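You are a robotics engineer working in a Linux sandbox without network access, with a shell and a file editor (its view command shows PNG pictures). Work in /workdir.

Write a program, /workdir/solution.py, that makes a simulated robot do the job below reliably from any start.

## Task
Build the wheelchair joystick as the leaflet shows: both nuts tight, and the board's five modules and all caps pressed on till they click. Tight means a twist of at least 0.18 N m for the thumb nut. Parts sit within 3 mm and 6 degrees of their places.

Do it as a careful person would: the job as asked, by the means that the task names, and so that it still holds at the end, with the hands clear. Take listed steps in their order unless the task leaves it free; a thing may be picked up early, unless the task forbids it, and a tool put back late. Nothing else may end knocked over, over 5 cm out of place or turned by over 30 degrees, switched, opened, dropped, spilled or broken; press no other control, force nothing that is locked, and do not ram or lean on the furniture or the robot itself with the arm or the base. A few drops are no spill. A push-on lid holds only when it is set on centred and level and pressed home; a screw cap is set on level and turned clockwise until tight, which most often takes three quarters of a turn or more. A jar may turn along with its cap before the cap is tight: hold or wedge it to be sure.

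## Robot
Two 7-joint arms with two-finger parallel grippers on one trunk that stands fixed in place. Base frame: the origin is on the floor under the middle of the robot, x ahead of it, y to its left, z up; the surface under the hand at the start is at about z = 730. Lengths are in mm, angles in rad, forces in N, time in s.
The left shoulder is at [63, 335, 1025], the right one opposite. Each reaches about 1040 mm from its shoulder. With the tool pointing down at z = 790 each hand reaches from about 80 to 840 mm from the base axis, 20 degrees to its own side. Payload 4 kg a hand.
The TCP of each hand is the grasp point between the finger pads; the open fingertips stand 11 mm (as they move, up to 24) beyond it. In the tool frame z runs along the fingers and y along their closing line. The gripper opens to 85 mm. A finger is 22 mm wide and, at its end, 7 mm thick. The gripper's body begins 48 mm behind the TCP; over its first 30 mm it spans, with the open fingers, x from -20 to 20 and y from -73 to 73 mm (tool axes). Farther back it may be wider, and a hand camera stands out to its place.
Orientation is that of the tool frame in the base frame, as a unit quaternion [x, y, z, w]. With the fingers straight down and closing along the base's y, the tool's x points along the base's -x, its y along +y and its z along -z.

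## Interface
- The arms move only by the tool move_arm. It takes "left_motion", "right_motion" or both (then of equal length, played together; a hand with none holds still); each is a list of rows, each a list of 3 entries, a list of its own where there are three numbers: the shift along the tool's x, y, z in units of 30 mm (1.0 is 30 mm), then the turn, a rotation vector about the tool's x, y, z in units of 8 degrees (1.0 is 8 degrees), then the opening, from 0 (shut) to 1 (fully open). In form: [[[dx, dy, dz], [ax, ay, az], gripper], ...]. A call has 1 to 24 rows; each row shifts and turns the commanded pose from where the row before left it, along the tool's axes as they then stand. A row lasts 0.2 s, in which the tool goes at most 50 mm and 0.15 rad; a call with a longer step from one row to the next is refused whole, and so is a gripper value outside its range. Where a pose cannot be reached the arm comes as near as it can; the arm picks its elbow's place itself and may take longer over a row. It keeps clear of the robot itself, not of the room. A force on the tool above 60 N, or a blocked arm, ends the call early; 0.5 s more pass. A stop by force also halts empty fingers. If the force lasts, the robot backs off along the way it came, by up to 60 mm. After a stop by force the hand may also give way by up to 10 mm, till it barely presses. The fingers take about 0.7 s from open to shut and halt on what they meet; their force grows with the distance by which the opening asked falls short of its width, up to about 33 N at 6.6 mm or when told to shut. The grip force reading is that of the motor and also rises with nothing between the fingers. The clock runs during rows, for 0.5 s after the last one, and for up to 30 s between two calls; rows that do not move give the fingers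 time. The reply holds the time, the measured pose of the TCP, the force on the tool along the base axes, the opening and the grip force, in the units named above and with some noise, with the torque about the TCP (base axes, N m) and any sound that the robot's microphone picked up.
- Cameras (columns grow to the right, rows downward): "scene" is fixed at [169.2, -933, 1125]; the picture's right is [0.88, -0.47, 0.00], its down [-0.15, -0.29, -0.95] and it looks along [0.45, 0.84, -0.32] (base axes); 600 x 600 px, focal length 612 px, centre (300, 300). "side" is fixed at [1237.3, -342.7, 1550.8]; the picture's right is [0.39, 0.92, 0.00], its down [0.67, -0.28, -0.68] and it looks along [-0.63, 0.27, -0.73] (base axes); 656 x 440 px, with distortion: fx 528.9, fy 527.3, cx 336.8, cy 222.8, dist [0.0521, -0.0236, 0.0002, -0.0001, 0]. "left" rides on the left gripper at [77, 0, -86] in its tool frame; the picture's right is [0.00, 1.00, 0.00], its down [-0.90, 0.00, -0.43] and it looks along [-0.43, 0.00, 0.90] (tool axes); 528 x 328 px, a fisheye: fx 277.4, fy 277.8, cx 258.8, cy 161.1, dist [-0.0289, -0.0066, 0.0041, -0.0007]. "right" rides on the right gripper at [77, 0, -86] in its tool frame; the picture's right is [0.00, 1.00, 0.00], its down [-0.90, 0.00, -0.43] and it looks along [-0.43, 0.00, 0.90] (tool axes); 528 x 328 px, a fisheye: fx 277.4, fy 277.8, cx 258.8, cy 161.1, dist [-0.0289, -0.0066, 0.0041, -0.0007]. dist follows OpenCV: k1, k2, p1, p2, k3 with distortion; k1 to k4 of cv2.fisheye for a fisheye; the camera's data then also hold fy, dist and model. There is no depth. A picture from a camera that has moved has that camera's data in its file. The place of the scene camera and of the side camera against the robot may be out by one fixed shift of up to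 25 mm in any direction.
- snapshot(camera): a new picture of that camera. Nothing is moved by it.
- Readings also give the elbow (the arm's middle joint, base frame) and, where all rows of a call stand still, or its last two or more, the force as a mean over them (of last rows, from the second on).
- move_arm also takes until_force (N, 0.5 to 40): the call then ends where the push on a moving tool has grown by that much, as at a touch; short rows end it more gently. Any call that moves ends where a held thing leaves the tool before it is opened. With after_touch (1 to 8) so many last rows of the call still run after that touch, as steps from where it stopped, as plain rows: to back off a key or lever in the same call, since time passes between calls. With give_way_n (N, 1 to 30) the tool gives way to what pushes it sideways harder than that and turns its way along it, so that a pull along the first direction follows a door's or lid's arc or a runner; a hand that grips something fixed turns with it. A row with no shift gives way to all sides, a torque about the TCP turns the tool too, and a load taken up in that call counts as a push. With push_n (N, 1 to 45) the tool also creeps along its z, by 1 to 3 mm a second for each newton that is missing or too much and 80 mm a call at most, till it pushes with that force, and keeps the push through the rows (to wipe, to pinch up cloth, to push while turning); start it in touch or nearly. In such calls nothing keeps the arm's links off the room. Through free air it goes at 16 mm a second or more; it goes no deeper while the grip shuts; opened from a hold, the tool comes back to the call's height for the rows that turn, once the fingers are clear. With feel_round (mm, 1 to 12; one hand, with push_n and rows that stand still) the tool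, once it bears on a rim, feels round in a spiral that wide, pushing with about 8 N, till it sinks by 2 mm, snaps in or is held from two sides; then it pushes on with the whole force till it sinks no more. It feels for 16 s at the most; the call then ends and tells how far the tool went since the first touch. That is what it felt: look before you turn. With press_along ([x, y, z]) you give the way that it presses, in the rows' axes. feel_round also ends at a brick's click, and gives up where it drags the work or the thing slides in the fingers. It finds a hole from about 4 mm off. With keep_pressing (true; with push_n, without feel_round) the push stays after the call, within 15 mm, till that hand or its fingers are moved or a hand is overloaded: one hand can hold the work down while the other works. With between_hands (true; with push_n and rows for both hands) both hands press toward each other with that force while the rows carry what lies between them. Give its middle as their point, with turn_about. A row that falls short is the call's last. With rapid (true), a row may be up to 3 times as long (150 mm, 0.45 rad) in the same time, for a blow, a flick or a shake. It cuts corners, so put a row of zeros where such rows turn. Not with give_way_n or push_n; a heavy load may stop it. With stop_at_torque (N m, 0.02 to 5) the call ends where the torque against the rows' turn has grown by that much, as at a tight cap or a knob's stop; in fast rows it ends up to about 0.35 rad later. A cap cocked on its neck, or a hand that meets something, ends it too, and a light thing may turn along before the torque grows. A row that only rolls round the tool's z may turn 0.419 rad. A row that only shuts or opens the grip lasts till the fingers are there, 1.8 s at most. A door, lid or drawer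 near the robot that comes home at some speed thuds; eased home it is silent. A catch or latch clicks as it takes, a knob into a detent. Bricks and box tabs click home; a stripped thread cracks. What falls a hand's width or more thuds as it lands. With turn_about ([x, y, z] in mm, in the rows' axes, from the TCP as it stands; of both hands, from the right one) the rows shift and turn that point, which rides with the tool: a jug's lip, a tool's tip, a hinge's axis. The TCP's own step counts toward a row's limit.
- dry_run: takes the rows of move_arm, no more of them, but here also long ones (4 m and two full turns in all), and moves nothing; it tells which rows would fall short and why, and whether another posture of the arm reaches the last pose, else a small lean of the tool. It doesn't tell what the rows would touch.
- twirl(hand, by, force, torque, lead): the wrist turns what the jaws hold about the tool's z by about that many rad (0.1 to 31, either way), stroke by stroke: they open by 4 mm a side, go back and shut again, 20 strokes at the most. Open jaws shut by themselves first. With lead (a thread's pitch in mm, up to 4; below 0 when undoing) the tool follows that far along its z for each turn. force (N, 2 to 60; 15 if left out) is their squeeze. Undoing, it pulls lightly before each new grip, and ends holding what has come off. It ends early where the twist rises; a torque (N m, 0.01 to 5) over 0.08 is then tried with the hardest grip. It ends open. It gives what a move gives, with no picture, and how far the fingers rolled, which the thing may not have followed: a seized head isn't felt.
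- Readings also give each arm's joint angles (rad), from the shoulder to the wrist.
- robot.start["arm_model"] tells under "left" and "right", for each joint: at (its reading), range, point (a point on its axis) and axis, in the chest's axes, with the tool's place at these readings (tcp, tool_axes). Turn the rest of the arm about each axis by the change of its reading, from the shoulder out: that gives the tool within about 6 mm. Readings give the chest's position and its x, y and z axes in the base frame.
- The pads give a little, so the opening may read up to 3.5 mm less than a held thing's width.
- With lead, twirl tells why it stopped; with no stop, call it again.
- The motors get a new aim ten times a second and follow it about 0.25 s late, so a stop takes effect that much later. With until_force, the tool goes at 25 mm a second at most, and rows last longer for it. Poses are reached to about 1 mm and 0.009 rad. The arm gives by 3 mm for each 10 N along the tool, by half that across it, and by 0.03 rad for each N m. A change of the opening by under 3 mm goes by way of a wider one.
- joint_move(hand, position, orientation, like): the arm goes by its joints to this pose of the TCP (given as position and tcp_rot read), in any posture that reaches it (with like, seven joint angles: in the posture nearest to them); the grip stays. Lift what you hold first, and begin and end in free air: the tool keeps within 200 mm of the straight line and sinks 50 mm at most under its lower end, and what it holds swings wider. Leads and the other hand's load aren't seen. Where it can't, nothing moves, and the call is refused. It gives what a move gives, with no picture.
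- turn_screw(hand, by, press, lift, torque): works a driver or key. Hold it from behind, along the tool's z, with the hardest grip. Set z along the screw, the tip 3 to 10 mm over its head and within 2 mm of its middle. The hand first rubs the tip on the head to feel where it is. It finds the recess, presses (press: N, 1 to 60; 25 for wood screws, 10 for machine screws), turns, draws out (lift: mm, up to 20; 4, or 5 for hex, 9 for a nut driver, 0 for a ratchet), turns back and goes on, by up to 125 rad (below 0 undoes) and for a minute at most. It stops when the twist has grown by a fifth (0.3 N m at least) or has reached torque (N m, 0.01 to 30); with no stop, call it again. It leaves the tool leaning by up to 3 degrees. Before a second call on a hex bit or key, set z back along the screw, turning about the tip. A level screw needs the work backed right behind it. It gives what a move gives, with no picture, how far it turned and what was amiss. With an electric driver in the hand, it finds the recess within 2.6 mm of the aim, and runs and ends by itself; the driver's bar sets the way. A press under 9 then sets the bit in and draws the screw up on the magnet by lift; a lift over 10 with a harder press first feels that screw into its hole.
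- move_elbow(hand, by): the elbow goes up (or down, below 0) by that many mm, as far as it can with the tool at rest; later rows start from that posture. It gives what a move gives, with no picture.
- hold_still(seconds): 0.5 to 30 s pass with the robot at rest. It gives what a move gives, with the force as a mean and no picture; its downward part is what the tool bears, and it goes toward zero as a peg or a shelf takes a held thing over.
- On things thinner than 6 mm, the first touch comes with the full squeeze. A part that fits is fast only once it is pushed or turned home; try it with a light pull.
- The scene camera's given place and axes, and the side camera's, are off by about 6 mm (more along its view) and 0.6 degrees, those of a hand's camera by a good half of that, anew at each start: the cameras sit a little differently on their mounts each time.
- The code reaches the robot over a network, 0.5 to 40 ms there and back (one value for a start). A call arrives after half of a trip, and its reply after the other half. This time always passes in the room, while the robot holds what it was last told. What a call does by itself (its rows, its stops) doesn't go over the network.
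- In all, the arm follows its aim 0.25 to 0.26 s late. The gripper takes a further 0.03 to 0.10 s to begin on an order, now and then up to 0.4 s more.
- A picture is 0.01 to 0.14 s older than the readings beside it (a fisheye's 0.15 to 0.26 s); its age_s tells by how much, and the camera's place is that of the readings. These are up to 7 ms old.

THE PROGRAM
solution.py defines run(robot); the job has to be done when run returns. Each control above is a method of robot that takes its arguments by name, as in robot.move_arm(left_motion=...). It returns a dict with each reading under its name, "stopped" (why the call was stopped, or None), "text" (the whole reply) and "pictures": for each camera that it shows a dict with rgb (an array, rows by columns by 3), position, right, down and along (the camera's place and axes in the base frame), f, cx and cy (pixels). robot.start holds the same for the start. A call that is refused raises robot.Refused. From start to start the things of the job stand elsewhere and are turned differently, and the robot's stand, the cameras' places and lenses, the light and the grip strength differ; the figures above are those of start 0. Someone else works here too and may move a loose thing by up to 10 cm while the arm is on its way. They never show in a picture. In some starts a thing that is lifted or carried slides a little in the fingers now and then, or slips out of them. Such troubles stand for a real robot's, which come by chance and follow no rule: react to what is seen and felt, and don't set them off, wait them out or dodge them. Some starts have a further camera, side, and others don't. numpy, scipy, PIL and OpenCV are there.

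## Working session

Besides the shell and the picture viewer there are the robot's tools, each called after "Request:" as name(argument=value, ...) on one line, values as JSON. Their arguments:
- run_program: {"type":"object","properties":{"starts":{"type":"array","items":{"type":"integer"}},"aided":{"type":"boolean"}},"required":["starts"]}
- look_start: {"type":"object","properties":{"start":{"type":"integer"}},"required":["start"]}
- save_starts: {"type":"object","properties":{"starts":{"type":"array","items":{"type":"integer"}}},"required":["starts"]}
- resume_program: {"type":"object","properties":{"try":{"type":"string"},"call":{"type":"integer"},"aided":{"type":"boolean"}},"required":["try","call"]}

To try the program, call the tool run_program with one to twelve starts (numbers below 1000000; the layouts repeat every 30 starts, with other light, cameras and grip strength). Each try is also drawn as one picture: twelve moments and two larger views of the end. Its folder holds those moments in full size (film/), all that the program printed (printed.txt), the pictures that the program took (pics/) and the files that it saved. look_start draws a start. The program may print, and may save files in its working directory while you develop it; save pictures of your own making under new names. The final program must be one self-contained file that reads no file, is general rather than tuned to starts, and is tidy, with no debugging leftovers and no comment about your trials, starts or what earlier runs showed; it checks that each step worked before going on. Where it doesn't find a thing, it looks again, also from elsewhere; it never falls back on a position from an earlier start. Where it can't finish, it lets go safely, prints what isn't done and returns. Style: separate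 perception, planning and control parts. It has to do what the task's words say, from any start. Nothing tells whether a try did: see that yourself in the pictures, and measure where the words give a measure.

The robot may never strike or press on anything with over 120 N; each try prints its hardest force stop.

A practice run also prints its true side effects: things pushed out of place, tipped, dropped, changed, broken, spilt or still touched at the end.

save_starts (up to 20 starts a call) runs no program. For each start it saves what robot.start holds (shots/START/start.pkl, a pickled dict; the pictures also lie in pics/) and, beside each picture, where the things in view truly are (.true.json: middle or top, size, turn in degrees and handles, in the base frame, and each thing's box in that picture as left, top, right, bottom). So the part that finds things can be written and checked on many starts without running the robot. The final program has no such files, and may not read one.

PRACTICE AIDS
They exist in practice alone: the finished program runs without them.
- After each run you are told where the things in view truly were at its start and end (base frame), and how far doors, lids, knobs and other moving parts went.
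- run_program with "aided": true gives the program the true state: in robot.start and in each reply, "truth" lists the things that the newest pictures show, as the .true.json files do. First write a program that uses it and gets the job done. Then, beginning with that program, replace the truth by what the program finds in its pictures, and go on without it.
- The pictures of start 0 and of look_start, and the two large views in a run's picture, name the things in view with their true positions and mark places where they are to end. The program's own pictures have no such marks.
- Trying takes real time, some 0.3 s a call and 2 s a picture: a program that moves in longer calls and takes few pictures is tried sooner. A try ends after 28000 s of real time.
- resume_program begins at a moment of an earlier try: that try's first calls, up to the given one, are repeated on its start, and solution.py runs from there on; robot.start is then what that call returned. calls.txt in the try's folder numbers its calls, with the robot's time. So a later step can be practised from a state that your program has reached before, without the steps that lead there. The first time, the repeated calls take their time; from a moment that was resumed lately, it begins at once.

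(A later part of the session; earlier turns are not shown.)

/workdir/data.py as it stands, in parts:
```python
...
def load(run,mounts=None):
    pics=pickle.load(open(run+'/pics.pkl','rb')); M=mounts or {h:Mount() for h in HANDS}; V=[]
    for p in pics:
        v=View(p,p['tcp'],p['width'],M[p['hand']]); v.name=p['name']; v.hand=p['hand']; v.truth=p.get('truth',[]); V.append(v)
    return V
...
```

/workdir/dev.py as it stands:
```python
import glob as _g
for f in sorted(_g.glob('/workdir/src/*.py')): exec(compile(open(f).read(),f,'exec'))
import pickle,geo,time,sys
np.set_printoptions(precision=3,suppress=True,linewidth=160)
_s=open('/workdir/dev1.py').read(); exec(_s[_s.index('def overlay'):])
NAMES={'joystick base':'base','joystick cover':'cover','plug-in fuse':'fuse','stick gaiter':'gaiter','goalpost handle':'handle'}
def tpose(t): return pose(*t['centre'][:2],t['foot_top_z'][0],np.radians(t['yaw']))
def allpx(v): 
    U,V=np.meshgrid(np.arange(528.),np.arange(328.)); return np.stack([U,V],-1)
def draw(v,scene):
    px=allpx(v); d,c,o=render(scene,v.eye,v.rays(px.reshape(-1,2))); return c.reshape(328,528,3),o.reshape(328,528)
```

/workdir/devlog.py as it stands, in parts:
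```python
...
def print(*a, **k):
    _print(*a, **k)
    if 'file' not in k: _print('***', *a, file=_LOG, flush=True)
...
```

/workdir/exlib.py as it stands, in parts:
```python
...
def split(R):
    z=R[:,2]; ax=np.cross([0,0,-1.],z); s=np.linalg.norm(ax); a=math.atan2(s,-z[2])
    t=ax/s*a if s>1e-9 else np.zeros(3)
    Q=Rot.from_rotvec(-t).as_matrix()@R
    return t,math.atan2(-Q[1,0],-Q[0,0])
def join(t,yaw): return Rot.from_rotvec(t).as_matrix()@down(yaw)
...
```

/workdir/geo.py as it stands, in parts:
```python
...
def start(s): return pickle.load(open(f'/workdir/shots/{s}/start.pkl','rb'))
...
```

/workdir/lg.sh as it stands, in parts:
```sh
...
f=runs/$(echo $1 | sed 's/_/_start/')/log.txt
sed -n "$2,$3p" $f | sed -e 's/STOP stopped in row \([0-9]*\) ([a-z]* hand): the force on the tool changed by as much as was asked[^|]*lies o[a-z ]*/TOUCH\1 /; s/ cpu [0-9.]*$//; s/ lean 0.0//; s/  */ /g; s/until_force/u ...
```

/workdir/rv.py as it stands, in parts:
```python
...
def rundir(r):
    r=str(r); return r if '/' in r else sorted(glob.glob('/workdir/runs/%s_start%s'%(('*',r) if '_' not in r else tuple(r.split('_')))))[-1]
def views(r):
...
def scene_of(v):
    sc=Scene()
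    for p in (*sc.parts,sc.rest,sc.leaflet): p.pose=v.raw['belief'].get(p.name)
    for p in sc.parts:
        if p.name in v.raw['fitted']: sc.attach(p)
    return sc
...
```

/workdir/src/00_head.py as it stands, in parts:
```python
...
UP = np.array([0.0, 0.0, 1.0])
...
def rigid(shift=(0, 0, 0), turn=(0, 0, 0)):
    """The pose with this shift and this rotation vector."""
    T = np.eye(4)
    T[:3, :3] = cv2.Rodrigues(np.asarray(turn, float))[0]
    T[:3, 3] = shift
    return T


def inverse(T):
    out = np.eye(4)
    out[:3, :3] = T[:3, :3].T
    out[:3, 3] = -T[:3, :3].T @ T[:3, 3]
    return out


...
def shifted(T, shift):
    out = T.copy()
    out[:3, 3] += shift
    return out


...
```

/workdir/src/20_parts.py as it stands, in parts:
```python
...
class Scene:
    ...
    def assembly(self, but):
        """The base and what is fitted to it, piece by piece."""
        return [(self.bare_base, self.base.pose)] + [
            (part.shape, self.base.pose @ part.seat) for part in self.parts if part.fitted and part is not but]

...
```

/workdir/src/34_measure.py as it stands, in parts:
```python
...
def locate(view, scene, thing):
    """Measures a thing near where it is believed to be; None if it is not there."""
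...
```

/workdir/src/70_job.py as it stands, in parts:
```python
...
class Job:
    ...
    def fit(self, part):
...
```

View /workdir/tmp/a.png

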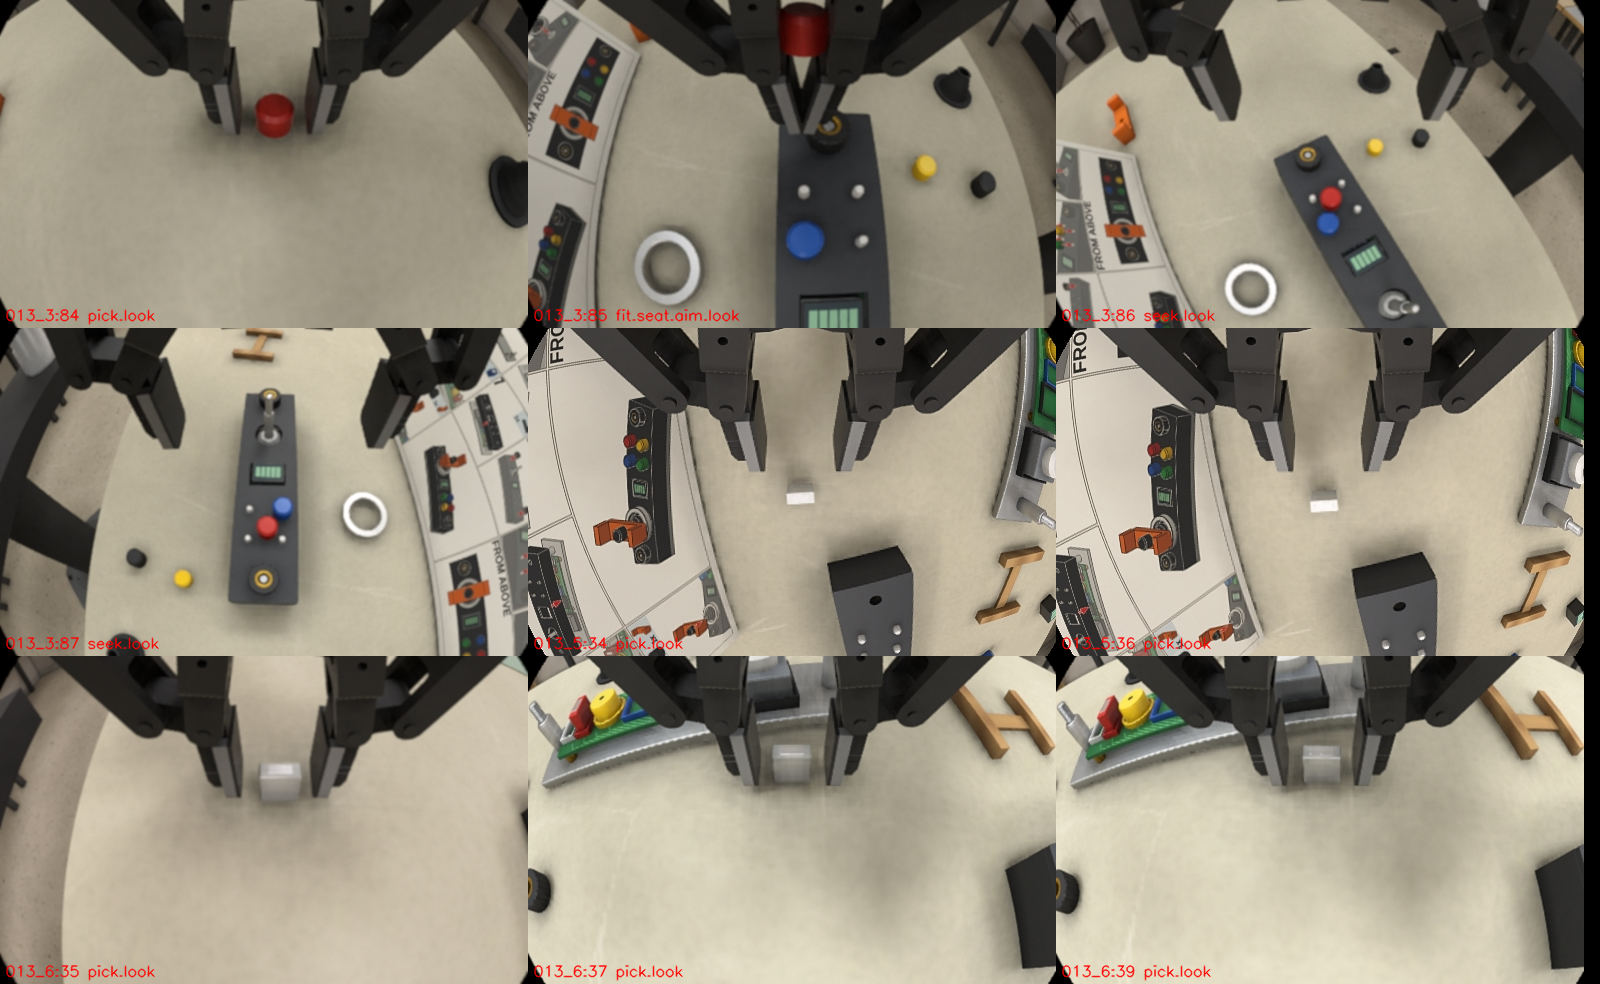

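```bash
cd /workdir; export OMP_NUM_THREADS=1 OPENBLAS_NUM_THREADS=1; grep -h "measure_hold" runs/01[23]_*/log.txt | sed 's/ cpu.*//; s/   > measure_hold //' | sort | awk '{printf "%s |", $0; if (NR%2==0) print ""}' | sed 's/shift //g; s/turn //g; s/share //g'; echo; grep -h "measure_seat" runs/01[23]_*/log.txt | grep -v "0.00 0.00 0.00" | sed 's/ \[[0-9]*\.[0-9] .*lean/ lean/; s/ cpu.*//; s/   > measure_seat //' | sort | awk '{printf "%s |", $0; if (NR%3==0) print ""}'; echo; grep -h "feel_in" runs/01[23]_*/log.txt | wc -l; grep -h -A14 "measure_seat" runs/013_*/log.txt | grep "measure_seat\|feel_in\|press" | awk '/measure_seat/{printf "\n%s %s:",$3,$4} /feel_in/{match($0,/e\[[^]]*\]/); printf " FEEL %s",substr($0,RSTART,RLENGTH)} /press/{printf " P%s", ($0~/snap/?"snap":"")}' | sort | awk '{printf "%s | ", $0; if (NR%3==0) print ""}'
```

```text
blue cap [-0.3 0.0 -0.1] [0.0 -0.0 -0.0] 0.50 |buzzer [-0.5 -0.0 0.2] [-0.0 0.6 -0.0] 0.80 |
buzzer [-0.5 0.0 0.6] [0.0 1.1 -0.0] 0.71 |buzzer [-0.9 0.0 0.7] [-0.0 -1.6 -0.0] 0.76 |
buzzer [-1.1 0.0 0.2] [0.0 -3.8 0.0] 0.82 |buzzer [0.2 -0.0 -0.4] [-0.0 2.2 -0.0] 0.73 |
centring cone [-0.4 0.1 -0.2] [0.0 -2.5 0.0] 0.65 |centring cone [0.1 0.0 -0.2] [0.0 -1.2 -0.0] 0.53 |
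centring cone [0.2 -0.0 0.3] [-0.0 0.6 0.0] 0.69 |centring cone [0.4 0.1 -0.4] [0.0 -2.4 -0.0] 0.68 |
centring cone [0.8 0.1 -1.3] [0.0 -0.0 0.0] 0.68 |centring cone [1.7 0.0 -2.0] [-0.0 1.2 -0.0] 0.70 |
circuit board [-0.2 -0.1 -0.1] [0.0 -0.5 -0.2] 0.86 |circuit board [-1.1 0.3 -2.0] [-0.1 -0.4 0.5] 0.79 |
circuit board [0.1 -0.0 -1.3] [0.0 -0.0 -0.2] 0.82 |circuit board [0.3 0.1 -0.7] [0.0 -0.3 0.0] 0.85 |
circuit board [0.3 0.3 -1.0] [-0.0 -0.2 0.3] 0.85 |cover [0.4 0.0 -0.8] [0.0 -0.3 -0.0] 0.33 |
cover [0.7 0.2 -1.1] [0.0 -0.5 0.1] 0.53 |display [-0.5 0.0 -0.4] [-0.0 -0.2 0.0] 0.71 |
display [-0.5 0.0 0.4] [-0.0 0.3 0.0] 0.95 |first thumb nut [-0.5 0.1 0.5] [0.0 -0.3 -0.0] 0.87 |
first thumb nut [-2.5 0.1 1.9] [0.0 -0.6 -0.0] 0.76 |fuse [-0.4 0.0 0.4] [-0.0 -1.9 0.0] 0.59 |
fuse [-0.6 0.0 -0.4] [0.0 -0.5 0.0] 0.75 |fuse [-0.8 0.0 0.3] [-0.0 -1.7 0.0] 0.83 |
fuse [-0.8 0.0 0.4] [-0.0 -1.2 0.0] 0.82 |fuse [-1.4 -0.0 0.8] [-0.0 -2.4 0.0] 0.91 |
radio module [-0.2 0.0 -1.0] [-0.0 2.7 0.0] 0.45 |radio module [-0.3 0.0 -0.7] [-0.0 2.7 0.0] 0.49 |
radio module [-0.3 0.0 -0.9] [-0.0 2.7 0.0] 0.46 |radio module [-0.4 -0.0 -0.3] [0.0 -1.0 -0.0] 0.53 |
radio module [-1.5 0.0 -1.1] [-0.0 -1.1 0.0] 0.51 |red cap [-0.1 0.0 -0.1] [0.0 0.1 -0.0] 0.04 |
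relay [-1.0 0.0 0.5] [0.0 -0.4 -0.0] 0.81 |relay [-1.0 0.0 1.0] [0.0 -0.2 -0.0] 0.68 |
second thumb nut [-0.9 0.1 0.0] [0.0 -2.3 -0.0] 0.74 |stick unit [-0.2 0.0 0.7] [-0.0 -0.6 -0.0] 0.74 |
stick unit [-0.9 -0.0 0.5] [0.0 -3.3 -0.0] 0.76 |stick unit [-1.1 0.0 1.3] [-0.0 -2.7 0.0] 0.84 |
stick unit [-1.2 -0.1 1.0] [0.0 -2.7 -0.0] 0.73 |stick unit [-1.4 -0.0 -0.6] [0.0 -1.8 -0.0] 0.83 |
stick unit [-1.4 0.0 0.9] [-0.0 0.3 0.0] 0.96 |stick unit [-1.9 -0.0 1.8] [0.0 -0.9 0.0] 0.90 |
stick unit [1.6 0.1 0.7] [-0.0 2.1 0.0] 0.59 |
blue cap off [1.02 -0.20 -0.00] lean 0.0 |buzzer off [0.00 -0.02 0.00] lean 0.0 |buzzer off [0.00 0.01 0.00] lean 0.0 |
buzzer off [0.00 0.03 -0.00] lean 0.0 |buzzer off [0.00 0.03 0.00] lean 0.0 |buzzer off [0.01 0.08 -0.00] lean 0.0 |
centring cone off [-0.14 0.14 -0.00] lean 0.4 |centring cone off [-0.16 0.15 -0.00] lean 0.2 |centring cone off [-0.29 0.12 -0.00] lean 0.5 |
centring cone off [-0.36 -0.02 -0.00] lean 0.3 |centring cone off [0.11 0.03 -0.00] lean 0.3 |centring cone off [0.23 0.04 -0.00] lean 0.2 |
display off [0.04 0.07 -0.00] lean 0.0 |display off [0.10 0.17 -0.00] lean 0.0 |fuse off [-0.03 -0.07 -0.00] lean 0.0 |
fuse off [-0.05 0.03 0.00] lean 0.0 |fuse off [0.02 -0.01 0.00] lean 0.0 |fuse off [0.11 -0.01 -0.00] lean 0.0 |
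fuse off [0.11 -0.02 -0.00] lean 0.0 |radio module off [-0.13 -0.08 0.00] lean 0.0 |radio module off [-0.23 -0.05 0.00] lean 0.0 |
radio module off [0.09 0.04 -0.00] lean 0.0 |radio module off [0.18 -0.05 0.00] lean 0.0 |radio module off [0.22 -0.05 -0.00] lean 0.0 |
red cap off [-0.06 -0.23 0.00] lean 0.0 |relay off [-0.02 0.03 -0.00] lean 0.0 |relay off [-0.19 0.04 0.00] lean 0.0 |

18
 | blue cap: FEEL e[-0.7 -1.7 3.8] | buzzer off: | 
buzzer off: | buzzer off: FEEL e[-0.5 0.0 4.1] | buzzer off: FEEL e[0.5 -0.2 4.0] | 
centring cone: | centring cone: | centring cone: | 
centring cone: | circuit board: | circuit board: FEEL e[-0.1 -2.1 -4.1] | 
circuit board: FEEL e[-1.7 -0.7 -2.7] | circuit board: FEEL e[-6.7 1.9 -6.8] | cover off: FEEL e[-1.7 -3.3 -4.5] | 
cover off: FEEL e[-2.7 -0.8 -4.5] | display off: | display off: Psnap | 
first thumb: FEEL e[-2.8 1.1 -5.2] | first thumb: FEEL e[0.3 -0.7 4.1] | fuse off: | 
fuse off: | fuse off: | fuse off: FEEL e[0.5 -0.5 5.6] | 
radio module: | radio module: | radio module: FEEL e[-1.8 -5.5 0.8] | 
radio module: FEEL e[-2.4 -6.1 0.7] | radio module: FEEL e[1.4 -7.9 0.7] | red cap: FEEL e[-8.9 8.7 0.9] | 
relay off: | relay off: Psnap | second thumb: | 
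stick unit: | stick unit: | stick unit: | 
stick unit: FEEL e[-5.0 1.1 -3.6] | 
```

```bash
cd /workdir; for r in 012_start4 013_start3 013_start4 013_start5 013_start6; do grep -A8 "measure_seat \(stick\|circuit\|cover\)" runs/$r/log.txt | grep "measure_seat\|advance\|feel_in" | sed -e 's/STOP stopped in row \([0-9]*\) ([a-z]* hand): the force on the tool changed by.*/TOUCH\1/; s/fit.seat.//; s/until_force/uf/; s/STOP stopped in row 2 ([a-z]* hand)//; s/; the commanded.*//; s/ off .*//; s/ Tz[-0-9.]*//; s/ y[-0-9.]* w[0-9.]*//; s/push_n=8 feel_round=5//; s/p\[[^]]*\]//; s/^#[0-9]* t[0-9]* //; s/   > measure_seat//' | awk '/^ [a-z]/{printf "\n%s:",$0; next}{printf " | %s",$0}' ; done | cut -c1-330
```

```text
 stick unit: | r advance r6 uf=2.5  F[-0.3 -1.1 -0.3]   | r advance r7 uf=2  F[2.7 -0.4 -0.1] TOUCH6
 circuit board: | l advance r19 uf=2.5  F[-0.4 -0.8 -0.5] TOUCH19 | l feel_in r2   F[-0.4 -0.8 7.2]  
 stick unit: | l advance r5 uf=2.5  e[0.7 -0.9 3.4] F[-0.4 -0.7 -0.6] TOUCH5 | l feel_in r2   e[-5.0 1.1 -3.6] F[-1.2 0.5 6.5] : it sank and bears again, or is held from two sides
 circuit board: | r advance r18 uf=2.5  e[-0.2 0.9 4.0] F[-0.2 -0.3 0.8] TOUCH18 | r feel_in r2   e[-0.1 -2.1 -4.1] F[-0.4 -0.4 6.1] : it sank and bears again, or is held from two sides
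 cover: | r advance r24 uf=2.5  F[1.3 -0.7 -0.4]   | r advance r16 uf=2.5  e[-0.2 0.5 12.7] F[-0.5 0.4 -1.5] TOUCH12 | r feel_in r2   e[-1.7 -3.3 -4.5] F[-0.5 0.0 4.7] : it sank and bears again, or is held from two sides
 stick unit: | r advance r6 uf=2.5  e[0.5 0.3 -0.5] F[-1.1 -0.7 0.0]   | r advance r7 uf=2  e[-0.4 0.1 4.8] F[1.6 0.0 -0.2] TOUCH4
 circuit board: | l advance r18 uf=2.5  e[0.3 0.8 2.0] F[-0.2 -1.1 0.6] TOUCH18 | l feel_in r2   e[-6.7 1.9 -6.8] F[-0.1 -0.5 7.3]  
 cover: | l advance r24 uf=2.5  F[0.4 -1.1 -1.1]   | l advance r16 uf=2.5  e[-0.9 0.0 9.8] F[-0.2 -0.1 -1.4] TOUCH14 | l feel_in r2   e[-2.7 -0.8 -4.5] F[0.4 0.7 5.1] : it sank and bears again, or is held from two sides
 stick unit: | l advance r5 uf=2.5  e[0.4 -0.0 0.1] F[-0.4 0.6 -0.2]   | l advance r7 uf=2  e[-0.0 -0.8 2.8] F[0.1 0.3 -0.4] TOUCH6
 circuit board: | l advance r19 uf=2.5  e[-0.2 0.0 1.1] F[0.0 0.3 -0.3]   | l advance r8 uf=2  e[0.2 0.4 4.0] F[-0.1 -0.3 0.2] TOUCH6
 stick unit: | l advance r6 uf=2.5  e[-0.4 -0.2 0.3] F[-0.3 -0.1 -0.5]   | l advance r7 uf=2  e[0.3 -0.2 3.6] F[0.2 -0.2 0.3] TOUCH7
 circuit board: | r advance r18 uf=2.5  e[-0.7 -0.1 4.0] F[0.4 0.6 -0.1] TOUCH18 | r feel_in r2   e[-1.7 -0.7 -2.7] F[-0.0 -0.9 7.4] : it sank and bears again, or is held from two sides
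```

```bash
cd /workdir; export OMP_NUM_THREADS=1 OPENBLAS_NUM_THREADS=1; cat > t16.py <<'E'
exec(open('rv.py').read())
def moves(r):
    f=open(rundir(r)+'/moves.pkl','rb'); M=[]
    while True:
        try: M.append(pickle.load(f))
        except EOFError: return M
def P(rep,h): return rigid(rep[h+'_position'],Rotation.from_quat(rep[h+'_tcp_rot']).as_rotvec())
if __name__=='__main__' and sys.argv[0]=='t16.py':
  E={}
  for r in ('013_3','013_4','013_5','013_6'):
    cmd={}; prev={}
    for m in moves(r):
        h=m['hand']; rep=m['rep']; T=P(rep,h); rows=m['kw'][h+'_motion']; C=cmd.get(h)
        if C is not None:
            for d,a,g in rows: C=C@rigid(np.array(d)*30,np.radians(np.array(a)*8))
        if rep['stopped'] or C is None or 'push_n' in m['kw'] or 'screw' in m['where'] or np.linalg.norm((C-T)[:3,3])>4:
            cmd[h]=T if rep['stopped'] and 'now the measured' in rep['stopped'] else None; prev[h]=None; continue
        cmd[h]=C; e=(T-C)[:3,3]; key='.'.join(m['where'].split('.')[-2:])
        if prev.get(h) is not None: E.setdefault(key,[]).append(np.r_[e,prev[h],(T-m['aim'])[:3,3]])
        prev[h]=e
  for k,v in E.items():
    v=np.array(v)
    if len(v)>5: print('%-20s n%3d'%(k,len(v)),'err vs commanded',v[:,:3].std(0).round(2),'mean',v[:,:3].mean(0).round(2),'corr with previous',np.round([np.corrcoef(v[:,i],v[:,3+i])[0,1] for i in range(3)],2),'vs aim',np.sqrt((v[:,6:]**2).mean(0)).round(2))
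E
python3 t16.py
```

```text
withdraw.move        n 10 err vs commanded [0.62 0.53 0.3 ] mean [-0.13  0.12 -0.27] corr with previous [-0.52 -0.27  0.44] vs aim [0.74 0.57 0.35]
travel.move          n 50 err vs commanded [0.94 0.82 0.88] mean [-0.39  0.12  0.17] corr with previous [0.46 0.61 0.63] vs aim [1.02 0.72 0.85]
pick.advance         n  8 err vs commanded [0.55 0.81 1.13] mean [-0.23  0.17  0.33] corr with previous [0.94 0.94 0.91] vs aim [0.76 0.34 0.58]
pick.move            n 16 err vs commanded [0.7  0.58 1.08] mean [-0.41  0.35  0.55] corr with previous [0.65 0.88 0.92] vs aim [0.57 0.37 0.45]
pick.set_opening     n  8 err vs commanded [0.51 0.62 1.01] mean [-0.26  0.33  0.61] corr with previous [1.   0.99 1.  ] vs aim [0.36 0.39 0.46]
settle.move          n 15 err vs commanded [0.56 0.75 0.8 ] mean [-0.01  0.09  0.23] corr with previous [0.76 0.8  0.87] vs aim [0.42 0.51 0.42]
seat.advance         n  7 err vs commanded [0.65 0.46 0.88] mean [-0.32  0.06  0.47] corr with previous [0.94 0.47 0.82] vs aim [0.34 0.38 7.86]
```

```bash
cd /workdir; export OMP_NUM_THREADS=1 OPENBLAS_NUM_THREADS=1; cat > t17.py <<'E'
exec(open('rv.py').read())
out={}
for r in sys.argv[1:]:
    V=views(r)
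    for v in V:
        if v.name!='fit.look': continue
        sc=scene_of(v); p=[q for q in sc.parts if q.fitted][-1]; old=sc.base.pose
        B=locate(v,sc,sc.base)
        if B is None: print(r,v.i,p.name,'base not found'); continue
        sc.base.pose=B; others=sc.assembly(p); S=B@p.seat
        T,share=fit(v,p.shape,S,others,(1,1,0,0,0,0.03 if p.period else 0),S,(3,2,1.5))
        Z,zs=fit(v,p.shape,S,others,(0.2,0.2,3,0,0,0),S,(5,3,1.5))
        hi=[fit(v,p.shape,shifted(S,UP*d),others,(0.3,0.3,0,0,0,0),S,(2,1.5))[1] for d in (0,-3,3)]
        out.setdefault(p.name,[]).append('%s:%d sh%.2f xy%s z%.1f hi%s'%(r,v.i,share,(inverse(S)@T)[:2,3].round(1),(Z-S)[2,3],np.round(hi,2)))
for k,v in out.items(): print(k); [print('    ',x) for x in v]
E
python3 t17.py 013_3 013_4 013_5 013_6; python3 -c "
import geo
m=geo.start(0)['arm_model']['right']
print([j['range'] for j in m['joints']] if 'joints' in m else m)"
```

```text
stick unit
     013_3:15 sh0.84 xy[-0.5 -0.2] z0.9 hi[0.81 0.42 0.72]
     013_4:15 sh0.82 xy[-0.2  0.6] z0.9 hi[0.82 0.5  0.78]
     013_5:15 sh0.84 xy[0.3 0. ] z0.9 hi[0.84 0.5  0.82]
     013_6:15 sh0.77 xy[0.6 0. ] z-1.9 hi[0.76 0.77 0.35]
centring cone
     013_3:19 sh0.58 xy[-0.6  0.3] z-0.6 hi[0.63 0.4  0.37]
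     013_4:19 sh0.50 xy[-0.4  0.8] z-1.1 hi[0.42 0.35 0.26]
     013_5:19 sh0.52 xy[ 0.  -0.1] z0.6 hi[0.52 0.27 0.49]
     013_6:19 sh0.50 xy[0.  0.1] z0.2 hi[0.5  0.34 0.38]
circuit board
     013_3:25 sh0.78 xy[ 0.4 -0. ] z1.6 hi[0.79 0.53 0.82]
     013_4:23 sh0.87 xy[0.1 0. ] z0.8 hi[0.85 0.51 0.63]
     013_5:23 sh0.88 xy[-0.1 -0.1] z0.9 hi[0.86 0.56 0.71]
     013_6:23 sh0.89 xy[ 0.  -0.1] z0.9 hi[0.89 0.63 0.71]
buzzer
     013_3:31 sh0.92 xy[ 0.1 -0. ] z0.1 hi[0.92 0.2  0.71]
     013_4:27 sh0.95 xy[ 0.2 -0. ] z0.2 hi[0.95 0.21 0.68]
     013_5:29 sh0.92 xy[ 0.3 -0.1] z0.4 hi[0.93 0.12 0.77]
     013_6:29 sh0.99 xy[-0.1  0.1] z0.0 hi[0.99 0.23 0.7 ]
fuse
     013_3:35 sh0.62 xy[ 0.2 -0.1] z0.9 hi[0.58 0.15 0.33]
     013_4:31 sh0.68 xy[ 0.3 -0. ] z-0.7 hi[0.67 0.17 0.28]
     013_5:33 sh0.57 xy[0.3 0.2] z-0.6 hi[0.66 0.29 0.59]
     013_6:33 sh0.76 xy[0.  0.2] z-0.1 hi[0.76 0.36 0.38]
radio module
     013_3:50 sh0.60 xy[ 0.1 -0.2] z-0.2 hi[0.59 0.23 0.23]
     013_4:35 sh0.66 xy[ 0.3 -0.1] z-0.5 hi[0.67 0.26 0.22]
display
     013_3:54 sh0.86 xy[-0.2  0.5] z0.5 hi[0.87 0.28 0.76]
     013_4:39 sh0.81 xy[0.4 0.4] z0.8 hi[0.84 0.28 0.68]
relay
     013_3:60 sh0.88 xy[0.2 0.3] z0.4 hi[0.89 0.3  0.23]
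     013_4:43 sh0.88 xy[-0.  -0.2] z-0.1 hi[0.89 0.29 0.27]
cover
     013_3:66 sh0.70 xy[0.3 0.1] z1.5 hi[0.7  0.36 0.67]
     013_4:49 sh0.81 xy[-0.4  0.3] z0.9 hi[0.72 0.33 0.49]
first thumb nut
     013_3:72 sh0.78 xy[0.1 0.1] z0.4 hi[0.79 0.47 0.69]
second thumb nut
     013_3:78 sh0.94 xy[-1.1 -0.3] z1.9 hi[0.88 0.16 0.92]
blue cap
     013_3:82 sh0.30 xy[ 0.2 -0.5] z3.0 hi[0.28 0.19 0.45]
{'at': [0.4386, 0.69988, 1.11352, 1.3734, -0.62238, 1.44147, -2.48936], 'range': [[-3.05433, 3.05433], [-2.19911, 2.19911], [-3.05433, 3.05433], [0.03491, 2.53073], [-3.05433, 3.05433], [-2.04204, 2.04204], [-3.05433, 3.05433]], 'point': [[60.0, -330.0, -128.4], [62.3, -334.9, 0.0], [187.7, -283.1, 160.9], [313.1, -221.1, 318.1], [480.1, -342.2, 287.6], [563.7, -405.9, 274.0], [563.8, -405.7, 106.5]], 'axis': [[0.0, 0.0, 1.0], [-0.4247, 0.9053, 0.0], [-0.5832, -0.2736, -0.7649], [0.4338, 0.6912, -0.578], [-0.7879, 0.6022, 0.1288], [0.6073, 0.7945, 0.0001], [-0.0002, 0.0, 1.0]], 'slides': [False, False, False, False, False, False, False], 'tcp': [563.9, -405.7, -35.5], 'tool_axes': [[-1.0, 0.0003, -0.0002], [0.0003, 1.0, 0.0], [0.0002, 0.0, -1.0]]}
```

```bash
cd /workdir && wc -l src/*.py && cat src/00_head.py src/10_shape.py
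```

```text
   76 src/00_head.py
  160 src/10_shape.py
  231 src/20_parts.py
  126 src/30_view.py
  167 src/32_find.py
  191 src/34_measure.py
  300 src/50_plan.py
  123 src/60_control.py
  322 src/70_job.py
 1696 total
"""Builds the wheelchair joystick of the leaflet with two arms and their hand cameras.

The file has five parts: the shapes of the things, perception (finds and measures them in
pictures), planning (grasps, free places, routes), control (moves the arms) and the job.
Lengths are in mm, angles in rad, forces in N. A pose is a 4 x 4 matrix in the base frame.
"""
import itertools
import math
from dataclasses import dataclass, replace
from functools import cached_property, lru_cache

import cv2
import numpy as np
from scipy import ndimage
from scipy.optimize import linear_sum_assignment
from scipy.spatial.transform import Rotation

TABLE = 730.0
HANDS = ("left", "right")
UP = np.array([0.0, 0.0, 1.0])


# ======================================================================================
# Geometry
# ======================================================================================

def wrap(angle, period=2 * math.pi):
    return (angle + period / 2) % period - period / 2


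def pose(x=0.0, y=0.0, z=0.0, yaw=0.0):
    c, s = math.cos(yaw), math.sin(yaw)
    return np.array([[c, -s, 0, x], [s, c, 0, y], [0, 0, 1, z], [0, 0, 0, 1.0]])


def rigid(shift=(0, 0, 0), turn=(0, 0, 0)):
    """The pose with this shift and this rotation vector."""
    T = np.eye(4)
    T[:3, :3] = cv2.Rodrigues(np.asarray(turn, float))[0]
    T[:3, 3] = shift
    return T


def inverse(T):
    out = np.eye(4)
    out[:3, :3] = T[:3, :3].T
    out[:3, 3] = -T[:3, :3].T @ T[:3, 3]
    return out


def apply(T, points):
    return np.asarray(points, float) @ T[:3, :3].T + T[:3, 3]


def shifted(T, shift):
    out = T.copy()
    out[:3, 3] += shift
    return out


def turn_of(T):
    return Rotation.from_matrix(T[:3, :3]).as_rotvec()


def yaw_of(T):
    return math.atan2(T[1, 0], T[0, 0])


def lean_of(T):
    return math.acos(min(1.0, max(-1.0, T[2, 2])))


def unit(v):
    return v / (np.linalg.norm(v, axis=-1, keepdims=True) + 1e-12)


# ======================================================================================
# Shapes: boxes and turned profiles, in a frame at the middle of each thing's foot
# ======================================================================================

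def hit_boxes(boxes, eye, rays):
    """Distance (nan for a miss) and normal where each ray meets its box."""
    t = ((boxes - eye) / rays[:, None]).T
    near, far = np.minimum(t[:, 0], t[:, 1]), np.maximum(t[:, 0], t[:, 1])
    enter = np.maximum(np.maximum(near[0], near[1]), near[2])
    leave = np.minimum(np.minimum(far[0], far[1]), far[2])
    return np.where(enter < leave, enter, np.nan), (near == enter).T


def hit_rings(rings, eye, rays):
    """Distance (nan for a miss) and normal where each ray meets its slice of a cone."""
    (x, y, r0, z0, r1, z1), (dx, dy, dz) = rings.T, rays.T
    z1 = np.where(z0 == z1, z0 + np.abs(r1 - r0) / 500, z1)
    ex, ey, slope = eye[0] - x, eye[1] - y, (r1 - r0) / (z1 - z0)
    r = r0 + slope * (eye[2] - z0)
    a, b = dx * dx + dy * dy - (slope * dz) ** 2 + 1e-12, ex * dx + ey * dy - r * slope * dz
    square = b * b - a * (ex * ex + ey * ey - r * r)
    roots = (np.array([[-1.0], [1.0]]) * np.sqrt(np.where(square > 0, square, np.nan)) - b) / a
    heights = eye[2] + roots * dz
    t = np.fmin(*np.where((heights - z0) * (heights - z1) <= 0, roots, np.nan))
    return t, np.column_stack([ex + t * dx, ey + t * dy, -slope * (r + slope * t * dz)])


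class Shape:
    """A rigid thing as coloured boxes and rings, which can be ray traced and has edges."""

    def __init__(self, spacing=1.6):
        self.spacing = spacing
        self.blocks, self.slices, self.lines, self.circles = [], [], [], []

    def block(self, x, y, z, colour):
        """A box without edges of its own; x, y and z are pairs of limits."""
        self.blocks.append((np.array([x, y, z], float).T, colour))
        return self

    def outline(self, x, y, z):
        corners = np.array([(x[0], y[0], z), (x[1], y[0], z), (x[1], y[1], z), (x[0], y[1], z)], float)
        self.lines += [corners[[i - 1, i]] for i in range(4)]
        return self

    def cage(self, x, y, z):
        self.lines += [np.array([(a, b, z[0]), (a, b, z[1])], float) for a in x for b in y]
        return self.outline(x, y, z[0]).outline(x, y, z[1])

    def box(self, x, y, z, colour):
        return self.block(x, y, z, colour).cage(x, y, z)

    def label(self, x, y, z, colour):
        return self.block(x, y, (z - 0.1, z + 0.05), colour).outline(x, y, z + 0.05)

    def frame(self, x, y, z, wall, colour):
        """Four walls round the opening x by y, with a lead-in at the top."""
        xo, yo = (x[0] - wall, x[1] + wall), (y[0] - wall, y[1] + wall)
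        throat = z[1] - 1.5
        for thick, zs in ((wall, (z[0], throat)), (wall / 3, (throat, z[1]))):
            for side in (0, 1):
                inward = thick if side == 0 else -thick
                self.block(sorted((xo[side], xo[side] + inward)), yo, zs, colour)
                self.block(xo, sorted((yo[side], yo[side] + inward)), zs, colour)
        return self.cage(xo, yo, z).outline(x, y, z[0]).outline(x, y, throat)

    def turned(self, x, y, profile, colour):
        """A surface round the vertical through (x, y); the profile lists (radius, height)."""
        self.slices += [(np.array([x, y, *a, *b], float), colour) for a, b in zip(profile, profile[1:])]
        self.circles += [np.array([x, y, z, r], float) for r, z in profile if r > 0]
        return self

    def spot(self, x, y, radius, z, colour):
        return self.turned(x, y, [(radius, z + 0.08), (0, z + 0.08)], colour)

    def joined(self, other, shift):
        """A new shape of this one and the other, shifted."""
        both, (x, y, z) = Shape(self.spacing), shift
        both.blocks = self.blocks + [(box + shift, colour) for box, colour in other.blocks]
        both.slices = self.slices + [(ring + (x, y, 0, z, 0, z), colour) for ring, colour in other.slices]
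        both.lines = self.lines + [line + shift for line in other.lines]
        both.circles = self.circles + [circle + (x, y, z, 0) for circle in other.circles]
        return both.finish()

    def finish(self):
        self.boxes = np.array([box for box, _ in self.blocks]).reshape(-1, 2, 3)
        self.rings = np.array([ring for ring, _ in self.slices]).reshape(-1, 6)
        self.colours = np.array([colour for _, colour in self.blocks + self.slices], float)
        x, y, r0, z0, r1, z1 = self.rings.T
        outer = np.maximum(r0, r1)
        self.centres = np.vstack([self.boxes.mean(1), np.c_[x, y, (z0 + z1) / 2]])
        self.halves = np.vstack([(self.boxes[:, 1] - self.boxes[:, 0]) / 2, np.c_[outer, 0 * x, abs(z1 - z0) / 2]])
        points, tangents = [], []
        for a, b in self.lines:
            count = int(np.clip(np.linalg.norm(b - a) / self.spacing, 2, 60))
            points.append(a + np.outer((np.arange(count) + 0.5) / count, b - a))
            tangents.append(np.tile(unit(b - a), (count, 1)))
        for x, y, z, r in self.circles:
            angles = np.linspace(0, 2 * math.pi, int(np.clip(6.3 * r / self.spacing, 10, 60)), False)
            c, s = np.cos(angles), np.sin(angles)
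            points.append(np.c_[x + r * c, y + r * s, np.full_like(c, z)])
            tangents.append(np.c_[-s, c, 0 * c])
        self.points, self.tangents = np.vstack(points), np.vstack(tangents)
        self.low, self.high = self.points.min(0), self.points.max(0)
        self.corners = np.array(list(itertools.product(*zip(self.low, self.high))))
        self.middle = (self.low + self.high) / 2
        self.radius = np.linalg.norm(self.points - self.middle, axis=1).max() + 1
        return self

    def edges(self, eye):
        """Points and directions of the creases and of the outlines as seen from eye."""
        points, tangents = [self.points], [self.tangents]
        for x, y, r0, z0, r1, z1 in self.rings:
            if abs(z1 - z0) < 3.5:
                continue
            away = math.hypot(eye[0] - x, eye[1] - y)
            cosine = (r0 + (r1 - r0) * (eye[2] - z0) / (z1 - z0)) / max(away, 1e-6)
            if abs(cosine) > 0.97:
                continue
            share = np.linspace(0, 1, int(np.clip(abs(z1 - z0) / self.spacing, 2, 20)) + 2)[1:-1]
            for side in (-1, 1):
                angle = math.atan2(eye[1] - y, eye[0] - x) + side * math.acos(cosine)
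                a, b = (np.array([x + r * math.cos(angle), y + r * math.sin(angle), z])
                        for r, z in ((r0, z0), (r1, z1)))
                points.append(a + np.outer(share, b - a))
                tangents.append(np.tile(unit(b - a), (len(share), 1)))
        return np.vstack(points), np.vstack(tangents)

    def trace(self, eye, rays):
        """The rays from eye that meet the shape, with the distance, colour and normal of the first hit."""
        towards = self.centres - eye
        piece, ray = np.nonzero((towards @ rays.T) ** 2 > (towards ** 2 - self.halves ** 2).sum(1)[:, None])
        along, count = rays[ray] + 1e-12, np.searchsorted(piece, len(self.boxes))
        distance, normal = map(np.concatenate, zip(
            hit_boxes(self.boxes[piece[:count]], eye, along[:count]),
            hit_rings(self.rings[piece[count:] - len(self.boxes)], eye, along[count:])))
        depth = np.full(len(rays), np.inf)
        hits = np.flatnonzero(distance > 0)
        np.minimum.at(depth, ray[hits], distance[hits])
        first = hits[distance[hits] == depth[ray[hits]]]
        facing = -np.sign((normal[first] * along[first]).sum(1, keepdims=True))
        return ray[first], distance[first], self.colours[piece[first]], unit(normal[first]) * facing

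    def distance(self, points, most):
        """How near the nearest of the points comes to the shape, up to most; rings count as solid."""
        points = points[((points > self.low - most) & (points < self.high + most)).all(1)]
        if not len(points):
            return most
        x, y, z = np.abs(points.T[:, None] - self.centres.T[:, :, None])
        rings = slice(len(self.boxes), None)
        x[rings], y[rings] = np.hypot(x[rings], y[rings]), 0
        outside = sum(np.maximum(d - half[:, None], 0) ** 2 for d, half in zip((x, y, z), self.halves.T))
        return min(most, math.sqrt(outside.min()))


def gap(a, at_a, b, at_b, most):
    """The distance between two shapes at their poses, up to most; zero if they meet."""
    a_in_b = inverse(at_b) @ at_a
    if np.linalg.norm(np.maximum(np.abs(apply(a_in_b, a.middle) - b.middle) - b.high + b.middle, 0)) > a.radius + most:
        return most
    return min(b.distance(apply(a_in_b, a.points), most), a.distance(apply(inverse(a_in_b), b.points), most))
```

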